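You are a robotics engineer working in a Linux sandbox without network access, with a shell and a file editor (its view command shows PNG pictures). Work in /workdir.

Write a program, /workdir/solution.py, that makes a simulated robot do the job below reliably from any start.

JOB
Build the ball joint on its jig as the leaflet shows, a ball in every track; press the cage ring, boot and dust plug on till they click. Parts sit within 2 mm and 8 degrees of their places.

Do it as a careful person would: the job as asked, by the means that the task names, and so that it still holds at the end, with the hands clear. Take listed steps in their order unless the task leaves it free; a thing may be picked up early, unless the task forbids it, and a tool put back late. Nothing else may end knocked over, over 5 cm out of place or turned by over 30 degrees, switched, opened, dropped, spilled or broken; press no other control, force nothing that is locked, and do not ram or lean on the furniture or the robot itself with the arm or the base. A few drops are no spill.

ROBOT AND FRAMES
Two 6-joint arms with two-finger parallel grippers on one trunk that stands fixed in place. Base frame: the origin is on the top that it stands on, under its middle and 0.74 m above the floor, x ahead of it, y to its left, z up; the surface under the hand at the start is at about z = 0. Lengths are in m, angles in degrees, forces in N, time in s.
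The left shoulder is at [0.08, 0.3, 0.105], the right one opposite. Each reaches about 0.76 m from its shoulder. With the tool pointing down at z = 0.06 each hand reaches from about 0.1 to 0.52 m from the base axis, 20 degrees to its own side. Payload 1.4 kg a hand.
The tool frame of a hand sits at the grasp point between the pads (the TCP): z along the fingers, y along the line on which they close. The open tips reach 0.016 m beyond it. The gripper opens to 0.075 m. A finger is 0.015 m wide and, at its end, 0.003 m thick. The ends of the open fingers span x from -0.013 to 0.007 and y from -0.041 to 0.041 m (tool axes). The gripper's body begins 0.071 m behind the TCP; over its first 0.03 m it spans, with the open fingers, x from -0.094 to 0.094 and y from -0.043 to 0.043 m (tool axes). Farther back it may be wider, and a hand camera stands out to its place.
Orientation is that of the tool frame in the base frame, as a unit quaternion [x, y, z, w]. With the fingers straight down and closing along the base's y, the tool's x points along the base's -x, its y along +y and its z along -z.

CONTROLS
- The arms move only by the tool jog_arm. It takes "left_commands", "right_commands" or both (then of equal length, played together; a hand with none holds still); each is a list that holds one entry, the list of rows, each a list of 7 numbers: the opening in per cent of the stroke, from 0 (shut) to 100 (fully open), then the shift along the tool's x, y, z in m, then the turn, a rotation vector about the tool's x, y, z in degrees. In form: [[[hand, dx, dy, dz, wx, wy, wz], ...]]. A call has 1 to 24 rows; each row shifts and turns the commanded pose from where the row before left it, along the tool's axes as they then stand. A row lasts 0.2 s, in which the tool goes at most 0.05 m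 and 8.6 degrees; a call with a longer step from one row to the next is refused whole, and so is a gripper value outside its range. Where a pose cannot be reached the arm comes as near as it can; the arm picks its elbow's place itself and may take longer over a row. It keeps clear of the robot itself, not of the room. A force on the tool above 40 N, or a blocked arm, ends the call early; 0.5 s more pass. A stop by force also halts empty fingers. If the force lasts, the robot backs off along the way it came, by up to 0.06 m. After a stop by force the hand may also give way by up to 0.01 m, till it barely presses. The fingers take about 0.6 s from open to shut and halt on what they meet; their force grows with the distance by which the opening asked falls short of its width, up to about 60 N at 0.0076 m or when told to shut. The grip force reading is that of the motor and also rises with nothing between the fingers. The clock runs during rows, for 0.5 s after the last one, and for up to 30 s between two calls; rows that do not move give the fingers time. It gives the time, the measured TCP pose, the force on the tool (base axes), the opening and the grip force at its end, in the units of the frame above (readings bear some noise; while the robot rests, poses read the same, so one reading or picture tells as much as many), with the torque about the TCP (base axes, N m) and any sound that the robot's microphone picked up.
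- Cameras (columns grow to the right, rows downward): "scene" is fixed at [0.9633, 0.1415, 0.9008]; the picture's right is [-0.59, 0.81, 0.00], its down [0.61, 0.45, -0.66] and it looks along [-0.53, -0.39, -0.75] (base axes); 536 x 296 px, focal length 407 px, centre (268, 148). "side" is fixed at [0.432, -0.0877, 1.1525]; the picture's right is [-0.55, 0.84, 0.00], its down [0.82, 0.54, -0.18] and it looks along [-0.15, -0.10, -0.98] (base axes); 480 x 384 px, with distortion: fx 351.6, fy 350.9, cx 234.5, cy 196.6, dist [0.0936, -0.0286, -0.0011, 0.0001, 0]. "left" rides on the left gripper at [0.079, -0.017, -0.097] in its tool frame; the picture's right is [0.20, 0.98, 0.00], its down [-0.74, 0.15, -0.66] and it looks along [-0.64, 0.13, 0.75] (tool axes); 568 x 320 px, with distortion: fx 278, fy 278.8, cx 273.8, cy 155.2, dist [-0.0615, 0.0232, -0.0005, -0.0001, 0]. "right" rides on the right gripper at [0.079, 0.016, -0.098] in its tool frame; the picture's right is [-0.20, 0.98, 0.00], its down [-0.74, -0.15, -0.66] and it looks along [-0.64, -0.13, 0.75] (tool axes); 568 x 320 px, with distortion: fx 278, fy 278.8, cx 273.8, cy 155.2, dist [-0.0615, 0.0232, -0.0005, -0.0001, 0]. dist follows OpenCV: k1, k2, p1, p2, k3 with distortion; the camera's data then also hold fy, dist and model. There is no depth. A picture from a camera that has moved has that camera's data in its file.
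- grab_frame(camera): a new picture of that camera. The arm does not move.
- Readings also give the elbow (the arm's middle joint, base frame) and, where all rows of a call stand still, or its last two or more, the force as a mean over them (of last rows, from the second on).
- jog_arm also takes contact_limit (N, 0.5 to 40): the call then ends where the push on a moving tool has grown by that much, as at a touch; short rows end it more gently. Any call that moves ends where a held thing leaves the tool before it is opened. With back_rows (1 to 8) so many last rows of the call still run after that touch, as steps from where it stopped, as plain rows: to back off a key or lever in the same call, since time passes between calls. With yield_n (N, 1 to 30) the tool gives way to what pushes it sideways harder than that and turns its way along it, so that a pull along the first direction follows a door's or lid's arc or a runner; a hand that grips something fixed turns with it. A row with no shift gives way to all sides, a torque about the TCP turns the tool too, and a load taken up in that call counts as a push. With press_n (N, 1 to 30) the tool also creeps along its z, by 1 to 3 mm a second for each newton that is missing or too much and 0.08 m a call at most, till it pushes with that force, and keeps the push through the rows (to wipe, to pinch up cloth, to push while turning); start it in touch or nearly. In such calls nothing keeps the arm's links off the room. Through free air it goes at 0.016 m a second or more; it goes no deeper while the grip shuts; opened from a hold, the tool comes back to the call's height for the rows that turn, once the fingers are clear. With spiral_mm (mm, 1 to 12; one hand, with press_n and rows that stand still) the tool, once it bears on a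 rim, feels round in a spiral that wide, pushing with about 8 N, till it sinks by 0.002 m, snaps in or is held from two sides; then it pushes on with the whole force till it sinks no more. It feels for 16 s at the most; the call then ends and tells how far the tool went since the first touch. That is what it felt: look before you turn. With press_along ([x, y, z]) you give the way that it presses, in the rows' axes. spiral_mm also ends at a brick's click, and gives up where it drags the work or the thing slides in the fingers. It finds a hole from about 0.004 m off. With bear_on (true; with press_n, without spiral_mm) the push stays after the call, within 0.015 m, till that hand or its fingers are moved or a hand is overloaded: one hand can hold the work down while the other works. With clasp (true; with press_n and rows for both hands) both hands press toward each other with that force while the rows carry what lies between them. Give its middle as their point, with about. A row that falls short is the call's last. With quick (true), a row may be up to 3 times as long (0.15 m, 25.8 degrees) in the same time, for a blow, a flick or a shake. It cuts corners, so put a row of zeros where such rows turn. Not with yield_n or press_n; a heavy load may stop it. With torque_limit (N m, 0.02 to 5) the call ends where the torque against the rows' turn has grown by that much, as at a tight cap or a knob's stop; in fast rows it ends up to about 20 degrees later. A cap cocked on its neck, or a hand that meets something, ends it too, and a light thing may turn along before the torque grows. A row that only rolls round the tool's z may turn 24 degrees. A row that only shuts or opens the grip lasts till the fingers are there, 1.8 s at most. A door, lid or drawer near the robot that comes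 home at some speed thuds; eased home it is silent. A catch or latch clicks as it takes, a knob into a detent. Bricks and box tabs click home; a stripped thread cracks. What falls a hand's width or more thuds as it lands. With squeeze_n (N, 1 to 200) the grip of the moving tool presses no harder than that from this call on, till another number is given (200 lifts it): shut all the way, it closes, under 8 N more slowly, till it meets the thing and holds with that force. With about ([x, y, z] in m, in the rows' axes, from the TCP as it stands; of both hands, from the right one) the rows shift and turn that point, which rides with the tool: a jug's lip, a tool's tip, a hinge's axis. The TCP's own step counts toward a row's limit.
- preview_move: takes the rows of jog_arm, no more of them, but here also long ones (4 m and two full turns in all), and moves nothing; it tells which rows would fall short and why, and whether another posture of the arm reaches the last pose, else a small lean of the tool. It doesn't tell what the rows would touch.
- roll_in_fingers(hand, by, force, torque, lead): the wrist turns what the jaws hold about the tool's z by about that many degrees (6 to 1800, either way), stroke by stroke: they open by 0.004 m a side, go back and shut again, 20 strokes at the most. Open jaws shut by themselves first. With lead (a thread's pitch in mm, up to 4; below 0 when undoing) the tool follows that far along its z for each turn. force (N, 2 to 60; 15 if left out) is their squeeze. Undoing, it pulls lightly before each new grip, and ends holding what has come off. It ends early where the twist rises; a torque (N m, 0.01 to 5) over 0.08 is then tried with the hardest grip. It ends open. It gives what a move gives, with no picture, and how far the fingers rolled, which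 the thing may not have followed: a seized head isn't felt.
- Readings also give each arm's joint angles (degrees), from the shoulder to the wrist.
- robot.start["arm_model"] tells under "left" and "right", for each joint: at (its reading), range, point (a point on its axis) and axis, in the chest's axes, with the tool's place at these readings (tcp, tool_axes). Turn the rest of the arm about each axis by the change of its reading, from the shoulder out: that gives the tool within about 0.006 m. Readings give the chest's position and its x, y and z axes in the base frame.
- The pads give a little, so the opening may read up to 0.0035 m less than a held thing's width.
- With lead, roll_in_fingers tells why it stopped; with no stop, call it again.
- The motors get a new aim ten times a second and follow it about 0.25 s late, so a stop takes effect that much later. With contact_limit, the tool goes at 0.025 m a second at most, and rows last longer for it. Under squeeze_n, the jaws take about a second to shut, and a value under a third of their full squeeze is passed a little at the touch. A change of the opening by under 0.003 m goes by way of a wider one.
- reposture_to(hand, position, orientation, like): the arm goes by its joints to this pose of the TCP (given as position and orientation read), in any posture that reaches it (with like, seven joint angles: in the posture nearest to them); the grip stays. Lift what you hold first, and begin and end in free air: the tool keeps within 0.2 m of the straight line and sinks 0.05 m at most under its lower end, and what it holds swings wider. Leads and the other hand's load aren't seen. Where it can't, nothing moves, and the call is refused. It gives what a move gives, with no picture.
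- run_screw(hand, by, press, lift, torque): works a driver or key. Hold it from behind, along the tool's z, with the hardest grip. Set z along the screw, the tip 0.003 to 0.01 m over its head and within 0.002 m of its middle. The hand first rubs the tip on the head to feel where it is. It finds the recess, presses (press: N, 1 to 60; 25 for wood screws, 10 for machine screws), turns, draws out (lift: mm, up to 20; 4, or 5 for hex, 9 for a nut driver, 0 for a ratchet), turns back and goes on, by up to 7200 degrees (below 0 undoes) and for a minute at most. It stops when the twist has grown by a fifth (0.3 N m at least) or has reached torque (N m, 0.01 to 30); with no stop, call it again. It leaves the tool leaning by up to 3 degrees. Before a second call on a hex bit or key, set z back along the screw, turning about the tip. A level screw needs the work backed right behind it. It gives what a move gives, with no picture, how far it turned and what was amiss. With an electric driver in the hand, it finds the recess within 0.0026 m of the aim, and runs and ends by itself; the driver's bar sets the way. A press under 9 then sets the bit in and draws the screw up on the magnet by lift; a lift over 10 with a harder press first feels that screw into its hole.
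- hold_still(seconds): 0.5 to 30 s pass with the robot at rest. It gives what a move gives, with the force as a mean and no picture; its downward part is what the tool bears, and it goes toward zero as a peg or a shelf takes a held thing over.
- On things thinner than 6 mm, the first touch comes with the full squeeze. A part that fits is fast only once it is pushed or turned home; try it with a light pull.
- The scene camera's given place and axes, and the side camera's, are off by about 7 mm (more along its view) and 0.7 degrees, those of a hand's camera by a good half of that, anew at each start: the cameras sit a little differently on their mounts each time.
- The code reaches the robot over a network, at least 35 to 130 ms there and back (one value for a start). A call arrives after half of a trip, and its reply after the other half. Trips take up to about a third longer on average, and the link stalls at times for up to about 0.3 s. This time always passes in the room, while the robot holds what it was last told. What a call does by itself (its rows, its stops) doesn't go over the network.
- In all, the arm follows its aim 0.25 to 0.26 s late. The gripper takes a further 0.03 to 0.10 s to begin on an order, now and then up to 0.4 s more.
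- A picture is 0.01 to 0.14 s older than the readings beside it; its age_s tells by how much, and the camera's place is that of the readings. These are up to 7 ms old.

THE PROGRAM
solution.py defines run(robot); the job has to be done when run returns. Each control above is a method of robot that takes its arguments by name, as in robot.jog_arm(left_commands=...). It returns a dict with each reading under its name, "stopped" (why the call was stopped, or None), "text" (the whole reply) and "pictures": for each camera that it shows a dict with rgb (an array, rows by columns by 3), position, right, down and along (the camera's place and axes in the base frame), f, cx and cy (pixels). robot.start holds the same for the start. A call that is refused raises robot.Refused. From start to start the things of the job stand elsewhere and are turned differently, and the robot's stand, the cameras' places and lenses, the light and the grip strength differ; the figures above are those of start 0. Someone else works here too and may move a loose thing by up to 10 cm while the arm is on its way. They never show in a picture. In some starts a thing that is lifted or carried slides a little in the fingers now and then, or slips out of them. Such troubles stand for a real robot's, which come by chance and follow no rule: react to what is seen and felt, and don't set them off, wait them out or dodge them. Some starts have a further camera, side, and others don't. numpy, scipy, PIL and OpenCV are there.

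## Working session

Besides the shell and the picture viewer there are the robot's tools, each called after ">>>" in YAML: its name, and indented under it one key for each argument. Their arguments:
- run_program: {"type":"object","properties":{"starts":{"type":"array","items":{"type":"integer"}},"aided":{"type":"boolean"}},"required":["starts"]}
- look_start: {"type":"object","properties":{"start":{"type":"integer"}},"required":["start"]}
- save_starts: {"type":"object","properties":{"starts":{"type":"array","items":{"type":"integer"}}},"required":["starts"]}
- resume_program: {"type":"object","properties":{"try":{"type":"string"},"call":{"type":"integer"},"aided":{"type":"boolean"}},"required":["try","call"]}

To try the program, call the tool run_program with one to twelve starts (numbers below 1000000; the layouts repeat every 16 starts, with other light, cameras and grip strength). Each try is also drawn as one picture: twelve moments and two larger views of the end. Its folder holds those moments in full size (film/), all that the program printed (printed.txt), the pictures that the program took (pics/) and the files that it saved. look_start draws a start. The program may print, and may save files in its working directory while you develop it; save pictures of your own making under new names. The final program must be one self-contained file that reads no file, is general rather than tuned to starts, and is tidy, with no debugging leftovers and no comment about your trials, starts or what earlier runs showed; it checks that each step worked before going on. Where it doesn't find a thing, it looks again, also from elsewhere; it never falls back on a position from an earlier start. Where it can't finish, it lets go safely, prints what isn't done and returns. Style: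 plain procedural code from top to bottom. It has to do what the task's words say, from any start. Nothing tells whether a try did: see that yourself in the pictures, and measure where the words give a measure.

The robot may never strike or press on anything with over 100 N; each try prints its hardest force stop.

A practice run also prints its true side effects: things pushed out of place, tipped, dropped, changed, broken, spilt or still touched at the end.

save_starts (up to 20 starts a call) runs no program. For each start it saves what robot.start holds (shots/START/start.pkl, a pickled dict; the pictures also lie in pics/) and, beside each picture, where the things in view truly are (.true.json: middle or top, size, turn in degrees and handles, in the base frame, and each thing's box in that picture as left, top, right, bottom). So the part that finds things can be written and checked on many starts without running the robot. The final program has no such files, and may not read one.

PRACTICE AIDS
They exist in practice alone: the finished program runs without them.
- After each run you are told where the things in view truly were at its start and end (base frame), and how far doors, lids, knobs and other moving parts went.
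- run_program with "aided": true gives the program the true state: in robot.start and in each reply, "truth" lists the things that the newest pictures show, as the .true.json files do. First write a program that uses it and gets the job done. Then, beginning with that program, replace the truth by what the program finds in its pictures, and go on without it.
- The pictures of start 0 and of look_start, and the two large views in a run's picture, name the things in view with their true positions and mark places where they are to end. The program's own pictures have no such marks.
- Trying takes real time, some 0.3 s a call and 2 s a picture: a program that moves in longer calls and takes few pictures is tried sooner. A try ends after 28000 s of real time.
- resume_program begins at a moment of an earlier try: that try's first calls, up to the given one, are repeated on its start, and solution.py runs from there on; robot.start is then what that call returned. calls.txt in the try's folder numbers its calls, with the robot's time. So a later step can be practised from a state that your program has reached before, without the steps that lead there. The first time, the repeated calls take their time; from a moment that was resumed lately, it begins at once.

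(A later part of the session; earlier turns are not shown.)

```bash
cd /workdir && ls -la . src runs && cat build.sh && cat src/p1_head.py src/p2_kin.py
```

```text
.:
total 140
drwxr-xr-x  9 agent agent  4096 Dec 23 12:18 .
drwxr-xr-x 22 root  root   4096 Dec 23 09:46 ..
drwxr-xr-x  2 agent agent  4096 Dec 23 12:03 __pycache__
-rwxr-xr-x  1 agent agent   162 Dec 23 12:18 build.sh
-rw-r--r--  1 agent agent  6208 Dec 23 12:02 ex_lib.py
-rw-r--r--  1 agent agent  4127 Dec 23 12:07 ex_vis.py
-rw-r--r--  1 agent agent  1655 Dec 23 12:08 fit_arm.py
-rw-r--r--  1 agent agent  3547 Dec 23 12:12 fit_fing.py
-rw-r--r--  1 agent agent  1336 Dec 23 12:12 fit_fing0.py
-rw-r--r--  1 agent agent  4344 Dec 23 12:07 fit_jig.py
-rw-r--r--  1 agent agent  2113 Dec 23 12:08 fit_jig2.py
-rw-r--r--  1 agent agent  5018 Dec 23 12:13 fit_parts.py
-rw-r--r--  1 agent agent  1226 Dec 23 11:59 kin0.py
-rw-r--r--  1 agent agent 33638 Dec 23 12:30 main.py
-rw-r--r--  1 agent agent   801 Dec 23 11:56 montage.py
drwxr-xr-x  2 agent agent  4096 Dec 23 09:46 pics
drwxr-xr-x  7 agent agent  4096 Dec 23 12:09 runs
drwxr-xr-x 18 agent agent  4096 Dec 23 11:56 shots
-rw-r--r--  1 agent agent  1769 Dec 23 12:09 solution.py
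drwxr-xr-x  2 agent agent  4096 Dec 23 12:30 src
drwxr-xr-x  3 agent agent  4096 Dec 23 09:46 start0
drwxr-xr-x  2 agent agent  4096 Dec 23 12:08 tmp

runs:
total 28
drwxr-xr-x 7 agent agent 4096 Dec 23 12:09 .
drwxr-xr-x 9 agent agent 4096 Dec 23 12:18 ..
drwxr-xr-x 3 agent agent 4096 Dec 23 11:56 002_start1
drwxr-xr-x 4 agent agent 4096 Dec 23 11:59 003_start6
drwxr-xr-x 4 agent agent 4096 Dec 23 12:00 004_start6
drwxr-xr-x 4 agent agent 4096 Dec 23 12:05 005_start7
drwxr-xr-x 4 agent agent 4096 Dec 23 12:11 006_start7

src:
total 56
drwxr-xr-x 2 agent agent  4096 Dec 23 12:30 .
drwxr-xr-x 9 agent agent  4096 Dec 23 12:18 ..
-rw-r--r-- 1 agent agent  2453 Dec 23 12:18 p1_head.py
-rw-r--r-- 1 agent agent  4188 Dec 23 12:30 p2_kin.py
-rw-r--r-- 1 agent agent  8341 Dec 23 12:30 p3_shapes.py
-rw-r--r-- 1 agent agent 13023 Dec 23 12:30 p4_vision.py
-rw-r--r-- 1 agent agent  5635 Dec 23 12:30 p5_calib.py
#!/bin/bash
cd /workdir; cat src/p[0-9]*.py | sed -e :a -e '/^\n*$/{$d;N;ba' -e '}' > main.py; python3 -c "import ast;ast.parse(open('/workdir/main.py').read())"
"""Build the ball joint on its jig: outer race, ball cage, inner race, six balls, cage ring, boot, dust plug.

The hand cameras find each part by fitting its known edges to a picture. The jig serves as the
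target against which the arms' readings are corrected. Lengths are in m, angles in radians unless
a name says otherwise, and poses are 4 x 4 matrices.
"""
import cv2
import numpy as np
from scipy import ndimage
from scipy.spatial.transform import Rotation

MM = 0.001
DEG = np.pi / 180
SIXTH = np.pi / 3
SIDE = {"left": 1.0, "right": -1.0}


class Trouble(Exception):
    """A step did not work out; the message says which."""


# ---------------------------------------------------------------- poses

def turn(axis, angle):
    """Pose, or stack of poses, turned about the x, y or z axis."""
    angle = np.asarray(angle, float)
    i, j = {"x": (1, 2), "y": (2, 0), "z": (0, 1)}[axis]
    pose = np.tile(np.eye(4), angle.shape + (1, 1))
    pose[..., i, i] = pose[..., j, j] = np.cos(angle)
    pose[..., j, i] = np.sin(angle)
    pose[..., i, j] = -np.sin(angle)
    return pose


def shift(x=0.0, y=0.0, z=0.0):
    pose = np.eye(4)
    pose[:3, 3] = x, y, z
    return pose


def step_to_pose(step):
    """Pose from a shift and a rotation vector."""
    pose = shift(*step[:3])
    pose[:3, :3] = Rotation.from_rotvec(step[3:]).as_matrix()
    return pose


def pose_to_step(pose):
    return np.r_[pose[:3, 3], Rotation.from_matrix(pose[:3, :3]).as_rotvec()]


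def inverse(pose):
    return np.linalg.inv(pose)


def apply(pose, points):
    return np.asarray(points) @ pose[:3, :3].T + pose[:3, 3]


def wrap(angle, period=2 * np.pi):
    return (angle + period / 2) % period - period / 2


def yaw_of(pose):
    return np.arctan2(pose[1, 0], pose[0, 0])


def tilt_of(pose):
    return np.arccos(np.clip(pose[2, 2], -1, 1))


def upright(pose, z=None):
    """The same place and heading without any tilt."""
    return shift(pose[0, 3], pose[1, 3], pose[2, 3] if z is None else z) @ turn("z", yaw_of(pose))


def pointing(heading, pitch=0.0):
    """Tool orientation: fingers down, camera facing the heading, the tips lifted forward by the pitch."""
    return turn("z", heading) @ turn("y", np.pi - pitch)


def spread(shift_mm, turn_deg):
    """Covariance of a pose from its standard deviations along and about the three axes."""
    return np.diag(np.r_[np.broadcast_to(shift_mm, 3) * MM, np.broadcast_to(turn_deg, 3) * DEG] ** 2)


# ---------------------------------------------------------------- the arms' geometry

UPPER_ARM, FOREARM, WRIST, TOOL = 0.264, (0.245, 0.06), 0.074, (0.044, 0.1662)
JOINT_RANGE = np.array([[-148, 173], [-88, 118], [2, 175], [-88, 88], [2, 178], [-118, 118]]) * DEG
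STROKE = 0.075
TIP = 0.016


def shoulder(hand):
    return np.array([0.06, 0.3 * SIDE[hand], 0.105])


def link_poses(hand, joints):
    """Poses of upper arm, forearm, wrist and tool for one set of joint angles or a stack of them."""
    side, q = SIDE[hand], np.moveaxis(np.asarray(joints), -1, 0)
    upper = shift(*shoulder(hand)) @ turn("z", -side * q[0]) @ shift(0.02) @ turn("y", q[1])
    fore = upper @ shift(z=UPPER_ARM) @ turn("y", q[2] - np.pi / 2)
    wrist = fore @ shift(FOREARM[0], 0, FOREARM[1]) @ turn("y", q[3] - np.pi / 2) @ shift(z=-WRIST)
    tool = wrist @ turn("x", side * (q[4] - np.pi / 2)) @ turn("z", side * q[5]) @ turn("y", np.pi)
    return upper, fore, wrist, tool @ shift(TOOL[0], 0, TOOL[1])


def tool_pose(hand, joints):
    return link_poses(hand, joints)[3]


def joints_for(hand, pose):
    """Joint angles for a tool pose or a stack of them; NaN where it is too far away."""
    side = SIDE[hand]
    wrist = (pose @ shift(-TOOL[0], 0, -TOOL[1]))[..., :3, 3] - shoulder(hand)
    heading = np.arctan2(wrist[..., 1], wrist[..., 0])
    local = turn("z", -heading) @ pose @ turn("y", np.pi)
    lean = np.arctan2(local[..., 0, 2], local[..., 2, 2])
    out = np.hypot(wrist[..., 0], wrist[..., 1]) - 0.02 + WRIST * np.sin(lean)
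    up = wrist[..., 2] + WRIST * np.cos(lean)
    fore = np.hypot(*FOREARM)
    cos = (out ** 2 + up ** 2 - UPPER_ARM ** 2 - fore ** 2) / (2 * UPPER_ARM * fore)
    bend = np.arccos(np.where(abs(cos) <= 1, cos, np.nan))
    lift = np.arctan2(out, up) - np.arctan2(fore * np.sin(bend), UPPER_ARM + fore * cos)
    elbow = bend + np.arctan2(FOREARM[1], FOREARM[0])
    sway = np.pi / 2 - side * np.arcsin(np.clip(local[..., 1, 2], -1, 1))
    roll = side * np.arctan2(local[..., 1, 0], local[..., 1, 1])
    return np.stack([-side * heading, lift, elbow, np.pi + lean - lift - elbow, sway, roll], -1)


def joint_room(joints):
    """Angle left to the nearest joint end, a nearly straight elbow counting as one; below 0 if out of reach."""
    room = np.minimum(joints - JOINT_RANGE[:, 0], JOINT_RANGE[:, 1] - joints).min(-1)
    return np.nan_to_num(np.minimum(room, joints[..., 2] - 24 * DEG), nan=-1.0)


def beads(start, end, count):
    """Spheres (x, y, z, radius in mm) in a row."""
    return np.linspace(start, end, count) * MM


def link_spheres(hand, opening):
    """Spheres that enclose upper arm, forearm, wrist and tool, each in its own frame."""
    tool = [beads((-44, 0, -170, 38), (-44, 0, -110, 38), 3), beads((20, 0, -135, 14), (60, 0, -112, 14), 3),
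            beads((86, -17 * SIDE[hand], -106, 20), (86, -17 * SIDE[hand], -106, 20), 1)]
    for side in (-1, 1):
        y = side * opening / MM / 2
        tool += [beads((-78, side * 28, -86, 20), (-10, side * 28, -86, 20), 3),
                 beads((3, y + side * 1.3, 13, 3), (2, y + side * 3.7, -10, 4), 4),
                 beads((-4.5, y + side * 1.3, 13, 3), (-22, y + side * 3.7, -10, 4), 4),
                 beads((-1, y + side * 7, -24, 8), (-6, y + side * 13, -54, 14), 3),
                 beads((-30, y + side * 7, -24, 8), (-78, y + side * 10, -70, 16), 4)]
    return [beads((0, 0, 60, 40), (0, 0, 264, 42), 6),
            np.vstack([beads((10, 0, 25, 42), (50, 0, 60, 42), 2), beads((95, 0, 60, 36), (245, 0, 60, 40), 5)]),
            beads((45, 0, 45, 34), (65, 0, 0, 38), 2), np.vstack(tool)]


def arm_spheres(hand, joints, opening, load=None):
    """Middles (postures, spheres, 3) and radii of the spheres of an arm and its load, and each one's link."""
    local = link_spheres(hand, opening)
    if load is not None:
        local[3] = np.vstack([local[3], load])
    poses = link_poses(hand, np.atleast_2d(joints))
    middles = [(pose[:, :3, :3] @ part[:, :3].T + pose[:, :3, 3:]).transpose(0, 2, 1) for pose, part in zip(poses, local)]
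    return np.concatenate(middles, 1), np.vstack(local)[:, 3], np.repeat(range(4), [len(part) for part in local])
```

```bash
cd /workdir && cat src/p3_shapes.py src/p4_vision.py
```

```text
# ---------------------------------------------------------------- the shapes of jig and parts (mm)
#
# Each shape stands on z = 0. Lobes, bolt holes, cage fingers and hexagon corners lie on its x axis,
# ball tracks 30 degrees from it; the jig's label is on its -x side. A shape has
#   edges   rows of a point and the edge's direction there
#   walls   cones (r0, z0, r1, z1) whose outline depends on the view
#   solid   tells which points lie inside it
#   hull    upright cylinders (x, y, radius, top) that enclose it
#   period  the turn after which it looks the same, 0 if it is round

def circle(radius, z, x=0.0, y=0.0, start=0.0, end=2 * np.pi):
    count = max(4, int(radius * (end - start) / 2.5), int((end - start) * 1.3))
    a = start + (np.arange(count) + 0.5) * (end - start) / count
    return np.c_[x + radius * np.cos(a), y + radius * np.sin(a), np.full(count, z), -np.sin(a), np.cos(a), 0 * a]


def line(start, end):
    start, span = np.array(start, float), np.subtract(end, start)
    count = max(2, int(np.linalg.norm(span) / 2.5))
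    along = (np.arange(count)[:, None] + 0.5) / count
    return np.c_[start + along * span, np.tile(span / np.linalg.norm(span), (count, 1))]


def rectangle(x0, x1, y, z):
    corners = [(x0, -y, z), (x1, -y, z), (x1, y, z), (x0, y, z)]
    return np.vstack([line(corners[i - 1], corners[i]) for i in range(4)])


def sixfold(*edges):
    edges = np.vstack(edges)
    return np.vstack([np.c_[apply(t, edges[:, :3]), apply(t, edges[:, 3:])] for t in turn("z", np.arange(6) * SIXTH)])


def hexagon(corner, z):
    return sixfold(line((corner, 0, z), (corner / 2, corner * np.sin(SIXTH), z)))


def tracked_wall(radius, pitch, track, top, outward):
    """Edges of a cylinder wall into which six ball tracks are cut."""
    land = SIXTH / 2 - np.arccos((radius ** 2 + pitch ** 2 - track ** 2) / (2 * radius * pitch))
    mouth = np.arccos((radius ** 2 - pitch ** 2 - track ** 2) / (2 * track * pitch))
    start, end = (-mouth, mouth) if outward else (mouth, 2 * np.pi - mouth)
    x, y = radius * np.cos(land), radius * np.sin(land)
    edges = [line((x, side * y, 0), (x, side * y, top)) for side in (-1, 1)]
    for z in (0, top):
        edges += [circle(radius, z, 0, 0, -land, land),
                  circle(track, z, pitch * np.cos(SIXTH / 2), pitch / 2, SIXTH / 2 + start, SIXTH / 2 + end)]
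    return sixfold(*edges)


def folded(x, y):
    """Radius of points, and their x and y once turned and mirrored into the first 30 degrees."""
    radius, angle = np.hypot(x, y), abs(wrap(np.arctan2(y, x), SIXTH))
    return radius, radius * np.cos(angle), radius * np.sin(angle)


def off_track(u, v, pitch):
    return np.hypot(u - pitch * np.cos(SIXTH / 2), v - pitch / 2)


def revolved(profile, bore=-1.0):
    """Solid of revolution from its outside (radius, height), bottom to top."""
    radii, heights = np.array(profile, float).T

    def solid(x, y, z):
        radius = np.hypot(x, y)
        return (radius > bore + 0.3) & (radius < np.interp(z, heights, radii, left=0, right=0) - 0.3)
    return solid


def jig_solid(x, y, z):
    radius, u, v = folded(x, y)
    post = (u + v * np.tan(SIXTH / 2) < np.interp(z, [43, 49], [9.0, 5.3])) & (z < 48.8)
    discs = radius < np.interp(z, [19.1, 19.2, 23, 24.8], [41.0, 28.2, 28.2, 26.5], right=0)
    return post | discs | (abs(x) < 55.5) & (abs(y) < 61.7) & (z < 9.3)


def outer_solid(x, y, z):
    radius, u, v = folded(x, y)
    return (z > 0) & (z < 25.5) & (radius > 29.4) & (radius < 39.7) & (off_track(u, v, 27.7) > 8.1)


def inner_solid(x, y, z):
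    radius, u, v = folded(x, y)
    return (z > 0) & ((radius < 15.1) & (z < 32.7) | (z < 19.4) & (radius < 22.5) & (off_track(u, v, 28.3) > 8.3))


def cage_solid(x, y, z):
    radius, _, v = folded(x, y)
    width = np.interp(radius, [23.9, 28.1], [3.7, 5.8]) * np.interp(z, [14.3, 18.3], [1, 0.2], right=0)
    return (z > 0) & (radius > 24.1) & (radius < 27.9) & ((z < 2.5) | (v < width))


def cage_finger():
    edges = [circle(28.1, 2.7, 0, 0, 0.215, SIXTH - 0.215), circle(23.9, 2.7, 0, 0, 0.164, SIXTH - 0.164)]
    for side in (-1, 1):
        for x, y, tip in ((27.45, 6.0, 28.0), (23.6, 3.9, 24.8)):
            edges += [line((x, side * y, 2.7), (x, side * y, 14.3)), line((x, side * y, 14.3), (tip, side, 18.5))]
    return np.vstack(edges)


def shape(edges, walls, solid, hull, period=0.0):
    hull = np.array(hull, float) * MM
    return {"edges": np.vstack(edges), "walls": walls, "solid": solid, "hull": hull, "period": period,
            "radius": (np.hypot(hull[:, 0], hull[:, 1]) + hull[:, 2]).max(), "height": hull[:, 3].max()}


SCREWS = [(x, y) for x in (-45.4, 45.4) for y in (-51.5, 51.5)]
BOOT_OUTSIDE = [(43, 0), (43, 7), (32, 8), (32, 22), (25, 29), (28, 33), (20.5, 39), (23.5, 43), (15.5, 49), (15.5, 69)]
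SHAPES = {
    "jig": shape([rectangle(-55.8, 55.8, 62, 9.5), rectangle(-55.8, 55.8, 62, 0), circle(41.3, 19.4), circle(41.3, 10),
                  circle(28.5, 19.4), hexagon(5.6, 49.1), hexagon(9.3, 25),
                  sixfold(line((9.3, 0, 25), (9.3, 0, 43)), line((9.3, 0, 43), (5.6, 0, 49.1)))]
                 + [circle(4.4, 11.8, x, y) for x, y in SCREWS], [], jig_solid,
                 [(0, 0, 60, 10), (0, 0, 41.5, 25), (0, 0, 9.3, 49)] + [(x, y, 9, 12.5) for x, y in SCREWS], np.pi),
    "outer race": shape([circle(40, 25.6), circle(40, 0), tracked_wall(29.2, 27.7, 7.9, 26, True),
                         sixfold(circle(1.9, 26, 34.5))], [(40, 0, 40, 26)], outer_solid, [(0, 0, 40, 26)], SIXTH),
    "ball cage": shape([circle(28.1, 0), circle(23.9, 0), sixfold(cage_finger())], [], cage_solid,
                       [(0, 0, 28.1, 18.5)], SIXTH),
    "inner race": shape([circle(15.4, 32.9), circle(15.4, 19.6), hexagon(9.6, 34), tracked_wall(22.7, 28.3, 8.1, 19.6, False)],
                        [(15.4, 19.6, 15.4, 33)], inner_solid, [(0, 0, 22.7, 19.6), (0, 0, 15.4, 34)], SIXTH),
    "ball": shape([np.zeros((0, 6))], [], lambda x, y, z: x ** 2 + y ** 2 + (z - 7.5) ** 2 < 7.3 ** 2, [(0, 0, 7.5, 15)]),
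    "cage ring": shape([circle(27.9, 0.6), circle(27.9, 11.2), circle(24.1, 11.2), circle(24.1, 0.6)], [(27.9, 1, 27.9, 11)],
                       revolved([(27.9, 0.6), (27.9, 11)], 24.1), [(0, 0, 27.9, 12)]),
    "boot": shape([circle(43, 0), circle(43, 7), circle(32, 16), circle(32, 22), circle(28, 33), circle(23.5, 43),
                   circle(15.5, 69), circle(11, 69)], [(15.5, 49, 15.5, 69)], revolved(BOOT_OUTSIDE),
                  [(0, 0, 43.5, 8), (0, 0, 32.5, 25), (0, 0, 28, 36), (0, 0, 23.5, 46), (0, 0, 15.5, 69.5)]),
    "dust plug": shape([circle(15, 10.5), circle(15, 12.8), circle(7.5, 13), circle(7.5, 28.6)], [(7.5, 13, 7.5, 28.6)],
                       revolved([(10, 0), (10, 10.5), (15, 10.6), (15, 12.5), (7.5, 12.6), (7.5, 28.4)]),
                       [(0, 0, 15, 13), (0, 0, 7.5, 29)]),
}


def outline(kind, eye):
    """Edges (m) of a shape as they appear from an eye given in the shape's frame."""
    eye = eye / MM
    edges = [SHAPES[kind]["edges"]]
    facing = np.arctan2(eye[1], eye[0])
    for r0, z0, r1, z1 in SHAPES[kind]["walls"]:
        ratio = (r0 + (r1 - r0) * (eye[2] - z0) / (z1 - z0)) / np.hypot(eye[0], eye[1])
        for a in facing + np.array([-1, 1]) * np.arccos(np.clip(ratio, -1, 1)):
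            edges.append(line((r0 * np.cos(a), r0 * np.sin(a), z0), (r1 * np.cos(a), r1 * np.sin(a), z1)))
    if kind == "ball":
        rim = circle(15, 0) * [0.5, 0.5, 1, 1, 1, 1]
        toward = turn("z", facing) @ turn("y", np.arctan2(np.hypot(eye[0], eye[1]), eye[2] - 7.5))
        edges.append(np.c_[apply(toward, rim[:, :3]) + [0, 0, 7.5], apply(toward, rim[:, 3:])])
    return np.vstack(edges) * [MM, MM, MM, 1, 1, 1]


def finger_edges(hand, opening):
    """Outline (m) of the two open fingers as the hand's camera sees it, in the tool frame."""
    edges = []
    for side in (-1, 1):
        def at(x, out, z):
            return x, side * (opening / MM / 2 + out), z
        edges += [line(at(5.93, 2.62, 15.82), at(5.93, 7.43, -10.83)), line(at(5.93, 7.43, -10.83), at(5.93, 19.64, -40)),
                  line(at(5.93, 0, 15.82), at(5.93, 2.62, 15.82)), line(at(5.93, 0, 15.82), at(-7.28, 0, 15.82)),
                  line(at(-7.28, -0.08, 15.82), at(-49, 2.03, -33))]
    return np.vstack(edges) * [MM, MM, MM, 1, 1, 1]


# ---------------------------------------------------------------- fitting shapes to pictures
#
# A view holds a picture, its lens and the camera's pose; a hand camera's view also holds the tool's
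# pose and opening. A thing is a dict with a kind and a pose in the base frame.

def make_view(picture, camera=None):
    if camera is None:
        camera = shift(*picture["position"])
        camera[:3, :3] = Rotation.from_matrix(np.array([picture["right"], picture["down"], picture["along"]]).T).as_matrix()
    rgb = np.ascontiguousarray(picture["rgb"][..., :3])
    tones = np.sqrt(cv2.GaussianBlur(rgb.astype(np.float32), (0, 0), 0.6) + 8) * 16
    gx, gy = cv2.Sobel(tones, -1, 1, 0) / 8, cv2.Sobel(tones, -1, 0, 1) / 8
    energy = (gx * gx + gy * gy).sum(2)
    grain = np.dstack([(gx * gx - gy * gy).sum(2), 2 * (gx * gy).sum(2)]) / (energy + 16)[..., None]
    lens = np.array([[picture["f"], 0, picture["cx"]], [0, picture.get("fy", picture["f"]), picture["cy"]], [0, 0, 1]], float)
    return {"rgb": rgb, "tones": tones, "energy": energy, "grain": grain, "camera": camera, "lens": lens,
            "distortion": np.array(picture.get("dist", np.zeros(5)), float), "fingers": np.zeros(rgb.shape[:2], bool)}


def project(view, points):
    """Pixels of points in the base frame; far outside the picture for those behind or beside the camera."""
    local = (np.asarray(points) - view["camera"][:3, 3]) @ view["camera"][:3, :3]
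    depth = np.maximum(local[..., 2], 1e-3)
    x, y = np.clip(local[..., 0] / depth, -3, 3), np.clip(local[..., 1] / depth, -3, 3)
    k1, k2, p1, p2, k3 = view["distortion"]
    r2 = np.minimum(x * x + y * y, 1.8)
    gain = 1 + r2 * (k1 + r2 * (k2 + r2 * k3))
    u = x * gain + 2 * p1 * x * y + p2 * (r2 + 2 * x * x)
    v = y * gain + p1 * (r2 + 2 * y * y) + 2 * p2 * x * y
    return np.stack([u, v], -1) * view["lens"][[0, 1], [0, 1]] + view["lens"][:2, 2]


def rays(view, pixels):
    flat = cv2.undistortPoints(np.asarray(pixels, float).reshape(-1, 1, 2), view["lens"], view["distortion"])[:, 0]
    along = np.c_[flat, np.ones(len(flat))] @ view["camera"][:3, :3].T
    return along / np.linalg.norm(along, axis=1, keepdims=True)


def on_level(view, pixels, z):
    """Where the pixels' rays meet the height z."""
    along, eye = rays(view, pixels), view["camera"][:3, 3]
    return eye + along * ((z - eye[2]) / np.minimum(along[:, 2], -1e-3))[:, None]


def sample(image, pixels, smooth=cv2.INTER_LINEAR):
    """Values of an image at pixels given as a table or a grid; 0 outside."""
    grid = np.asarray(pixels, np.float32)
    if grid.ndim == 2:
        return sample(image, grid[:, None], smooth)[:, 0] if len(grid) else np.zeros((0,) + image.shape[2:])
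    return cv2.remap(image, grid[..., 0], grid[..., 1], smooth)


def in_picture(view, pixels, border=3):
    return ((pixels >= border) & (pixels <= np.array(view["rgb"].shape[1::-1]) - 1 - border)).all(-1)


def behind_fingers(points, eye, opening, grow=1.2):
    """Which points, given like the eye in the tool frame, the gripper hides."""
    eye, span = eye / MM, (points - eye) / MM
    first = np.clip((14 - eye[0]) / np.minimum(span[:, 0], -1e-6), 0, 1)
    last = np.clip((16 + grow - eye[2]) / np.maximum(span[:, 2], 1e-6), first, 1)
    along = first[:, None] + (last - first)[:, None] * np.linspace(0, 1, 40)
    x, y, z = (eye[i] + along * span[:, i:i + 1] for i in range(3))
    out = abs(y) - opening / MM / 2
    finger = (out > -grow) & (out < np.interp(z, [-53, -10.8, 15.8], [25.5, 7.4, 2.6]) + grow) & (z < 15.9 + grow)
    finger &= (x < 6 + grow) & (x > -7.3 - 0.86 * (15.8 - z) - 1.5 * grow)
    return (finger | (z < -56) & (x < 14.1) & (abs(y) < 78)).any(1)


def finger_mask(view):
    height, width = view["rgb"].shape[:2]
    pixels = np.dstack(np.meshgrid(np.arange(1, width, 3.0), np.arange(1, height, 3.0)))
    to_tool, eye = inverse(view["tool"]), view["camera"][:3, 3]
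    covered = behind_fingers(apply(to_tool, eye + rays(view, pixels)), apply(to_tool, eye), view["opening"])
    return np.kron(covered.reshape(pixels.shape[:2]), np.ones((4, 4), bool)[:3, :3])[:height, :width]


def behind_thing(points, eye, thing):
    """Which points a thing hides from the eye."""
    form, to_thing = SHAPES[thing["kind"]], inverse(thing["pose"])
    start = apply(to_thing, points)
    along = apply(to_thing, eye) - start
    along /= np.linalg.norm(along, axis=1, keepdims=True)
    to_middle = [0, 0, form["height"] / 2] - start
    nearest = (to_middle * along).sum(1)
    chord = form["radius"] ** 2 + form["height"] ** 2 / 4 - (to_middle ** 2).sum(1) + nearest ** 2
    half = np.sqrt(np.maximum(chord, 0))
    near = (chord > 0) & (nearest + half > 0)
    first = np.maximum(nearest - half, 1.5 * MM)[near, None]
    steps = first + ((nearest + half)[near, None] - first) * np.linspace(0, 1, 44) ** 1.4
    x, y, z = ((start[near, i:i + 1] + steps * along[near, i:i + 1]) / MM for i in range(3))
    hidden = np.zeros(len(points), bool)
    hidden[near] = form["solid"](x, y, z).any(1)
    return hidden


def in_sight(view, points, things):
    """Which points lie in the picture and are hidden neither by the gripper nor by the things."""
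    eye = view["camera"][:3, 3]
    seen = in_picture(view, project(view, points))
    if "tool" in view:
        to_tool = inverse(view["tool"])
        seen[seen] = ~behind_fingers(apply(to_tool, points[seen]), apply(to_tool, eye), view["opening"])
    for thing in things:
        seen[seen] = ~behind_thing(points[seen], eye, thing)
    return seen


def seen_edges(view, thing, others=(), fixed=()):
    """Visible edges of a thing and of those fixed to it, in the thing's frame."""
    eye, to_thing, found = view["camera"][:3, 3], inverse(thing["pose"]), []
    for member in [thing, *fixed]:
        edges = outline(member["kind"], apply(inverse(member["pose"]), eye))
        edges = edges[in_sight(view, apply(member["pose"], edges[:, :3]), [thing, *fixed, *others])]
        relative = to_thing @ member["pose"]
        found.append(np.c_[apply(relative, edges[:, :3]), edges[:, 3:] @ relative[:3, :3].T])
    return np.vstack(found)


def edge_pixels(view, pose, edges):
    """Pixels of edge points and the edges' normals there."""
    pixels = project(view, apply(pose, edges[:, :3]))
    along = project(view, apply(pose, edges[:, :3] + 1e-4 * edges[:, 3:])) - pixels
    return pixels, along[:, ::-1] * [-1, 1] / (np.linalg.norm(along, axis=1, keepdims=True) + 1e-12)


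def doubled(normals):
    return np.c_[normals[:, 0] ** 2 - normals[:, 1] ** 2, 2 * normals[:, 0] * normals[:, 1]].astype(np.float32)


def agreement(view, pose, edges):
    """How well the picture's edges follow the given ones: 1 at best, about 0 by chance."""
    pixels, normals = edge_pixels(view, pose, edges)
    return float((sample(view["grain"], pixels) * doubled(normals)).sum() / (len(edges) + 4))


def agreement_map(view, pose, edges, reach, grain=None):
    """The agreement for every shift in the picture by up to reach pixels."""
    pixels, normals = edge_pixels(view, pose, edges)
    low = np.floor(pixels.min(0)).astype(int) - 3
    size = np.ceil(pixels.max(0)).astype(int) + 4 - low
    stencil = np.zeros((size[1], size[0], 2), np.float32)
    cells = np.round(pixels).astype(int) - low
    np.add.at(stencil, (cells[:, 1], cells[:, 0]), doubled(normals))
    window = cv2.warpAffine(view["grain"] if grain is None else grain, np.c_[np.eye(2), reach - low].astype(float),
                            tuple(int(v) for v in size + 2 * reach), flags=cv2.INTER_NEAREST)
    return cv2.matchTemplate(window, cv2.GaussianBlur(stencil, (0, 0), 0.9), cv2.TM_CCORR) / (len(edges) + 4)


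def edge_offsets(view, pixels, normals, reach):
    """Distance along each normal to the nearest clear edge, and a weight for it."""
    steps = np.arange(-reach - 1, reach + 1.01, 0.5)
    across = pixels[:, None] + steps[None, :, None] * normals[:, None]
    sideways = (normals[:, ::-1] * [1, -1])[:, None]
    profile = sum(sample(view["tones"], across + k * sideways, cv2.INTER_CUBIC) for k in (-1, 0, 1)) / 3
    slope = np.linalg.norm(profile[:, 2:] - profile[:, :-2], axis=2)
    before, here, after, steps = slope[:, :-2], slope[:, 1:-1], slope[:, 2:], steps[2:-2]
    merit = np.where((here >= before) & (here > after), np.sqrt(here) * np.exp(-(steps / reach) ** 2), 0)
    best = np.arange(len(pixels)), merit.argmax(1)
    fine = 0.25 * (before[best] - after[best]) / np.minimum(before[best] - 2 * here[best] + after[best], -1e-6)
    found = (merit[best] > 0) & in_picture(view, pixels, reach + 2)
    return np.where(found, steps[best[1]] + fine, 0), found * here[best] ** 2 / (here[best] ** 2 + 36)


def pixel_slopes(view, pose, points):
    """Change of the points' pixels with a small step of the pose: (points, 2, 6)."""
    pixels = project(view, apply(pose, points))
    return np.stack([project(view, apply(pose @ step_to_pose(step), points)) - pixels for step in np.eye(6) * 1e-6], -1) * 1e6


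def refine(view, pose, edges, guess, covariance, reaches=(3, 2.5, 2, 1.5, 1.5)):
    """Pull the pose onto the picture's edges. Also gives what the picture alone says: information and pull."""
    stiffness = np.linalg.inv(covariance)
    for reach in reaches:
        pixels, normals = edge_pixels(view, pose, edges)
        offsets, weights = edge_offsets(view, pixels, normals, reach)
        slopes = (pixel_slopes(view, pose, edges[:, :3]) * normals[:, :, None]).sum(1)
        weights = weights / 0.3 ** 2 * min(1.0, 60 / max(weights.sum(), 1))
        away, step = pose_to_step(inverse(guess) @ pose), np.zeros(6)
        for _ in range(5):
            robust = weights / (1 + ((offsets - slopes @ step) / (reach / 3.5)) ** 2)
            information, pull = slopes.T @ (robust[:, None] * slopes), slopes.T @ (robust * offsets)
            step = np.linalg.solve(information + stiffness, pull - stiffness @ away)
        pose = pose @ step_to_pose(step)
    return pose, information, pull - information @ step


def locate(view, thing, covariance, others=(), fixed=(), variants=None):
    """Fit a thing near its pose, which is uncertain by the covariance (in the thing's own frame).

    The search also starts from each variant, a pose relative to the thing's. Gives the best fit with its
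    score, or None if too little of the thing is in sight.
    """
    guess, form = thing["pose"], SHAPES[thing["kind"]]
    middle = np.array([[0, 0, form["height"] / 2]])
    grain = view["grain"] * ~view["fingers"][..., None] if thing.get("place") != "hand" else view["grain"]

    def edges_at(pose):
        carried = [dict(member, pose=pose @ inverse(guess) @ member["pose"]) for member in fixed]
        return seen_edges(view, dict(thing, pose=pose), others, carried)

    starts = []
    for variant in [np.eye(4)] if variants is None else variants:
        pose = guess @ variant
        edges = edges_at(pose)
        if len(edges) < 12:
            continue
        slopes = pixel_slopes(view, guess, middle)[0]
        scatter = slopes @ covariance @ slopes.T + 0.5 * np.eye(2)
        reach = int(np.clip(3 * np.sqrt(np.linalg.eigvalsh(scatter)[1]), 2, 110))
        shifts = np.dstack(np.meshgrid(*[np.arange(-reach, reach + 1.0)] * 2))
        surprise = (shifts @ np.linalg.inv(scatter) * shifts).sum(2)
        merit = agreement_map(view, pose, edges, reach, grain) - 0.006 * surprise
        moved = shifts.reshape(-1, 2)[merit.argmax()]
        target, gain = project(view, apply(guess, middle))[0] + moved, covariance @ slopes.T @ np.linalg.inv(scatter)
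        step = gain @ moved
        for _ in range(3):
            step = step + gain @ (target - project(view, apply(guess @ step_to_pose(step), middle))[0])
        starts.append((merit.max(), guess @ step_to_pose(step) @ variant, guess @ variant))
    best = None
    for _, pose, origin in sorted(starts, key=lambda start: -start[0])[:3]:
        for reaches in ((4, 3, 3), (2.5, 2, 1.5, 1.5)):
            edges = edges_at(pose)
            if len(edges) < 12:
                break
            to_origin = adjoint(inverse(origin) @ guess)
            pose, information, pull = refine(view, pose, edges, origin, to_origin @ covariance @ to_origin.T, reaches)
        else:
            fit = {"pose": pose, "information": information, "pull": pull, "points": len(edges),
                   "score": agreement(view, pose, edges)}
            if best is None or fit["score"] > best["score"]:
                best = fit
    return best


def adjoint(pose):
    """Matrix that carries a small step from a pose's own frame into its parent's."""
    matrix, (x, y, z) = np.kron(np.eye(2), pose[:3, :3]), pose[:3, 3]
    matrix[:3, 3:] = np.array([[0, -z, y], [z, 0, -x], [-y, x, 0]]) @ pose[:3, :3]
    return matrix


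def headings(kind, step=6 * DEG):
    """Variants that try every heading in which a shape looks different."""
    period = SHAPES[kind]["period"]
    return list(turn("z", np.arange(-period / 2, period / 2 - 1e-6, step))) if period else None
```

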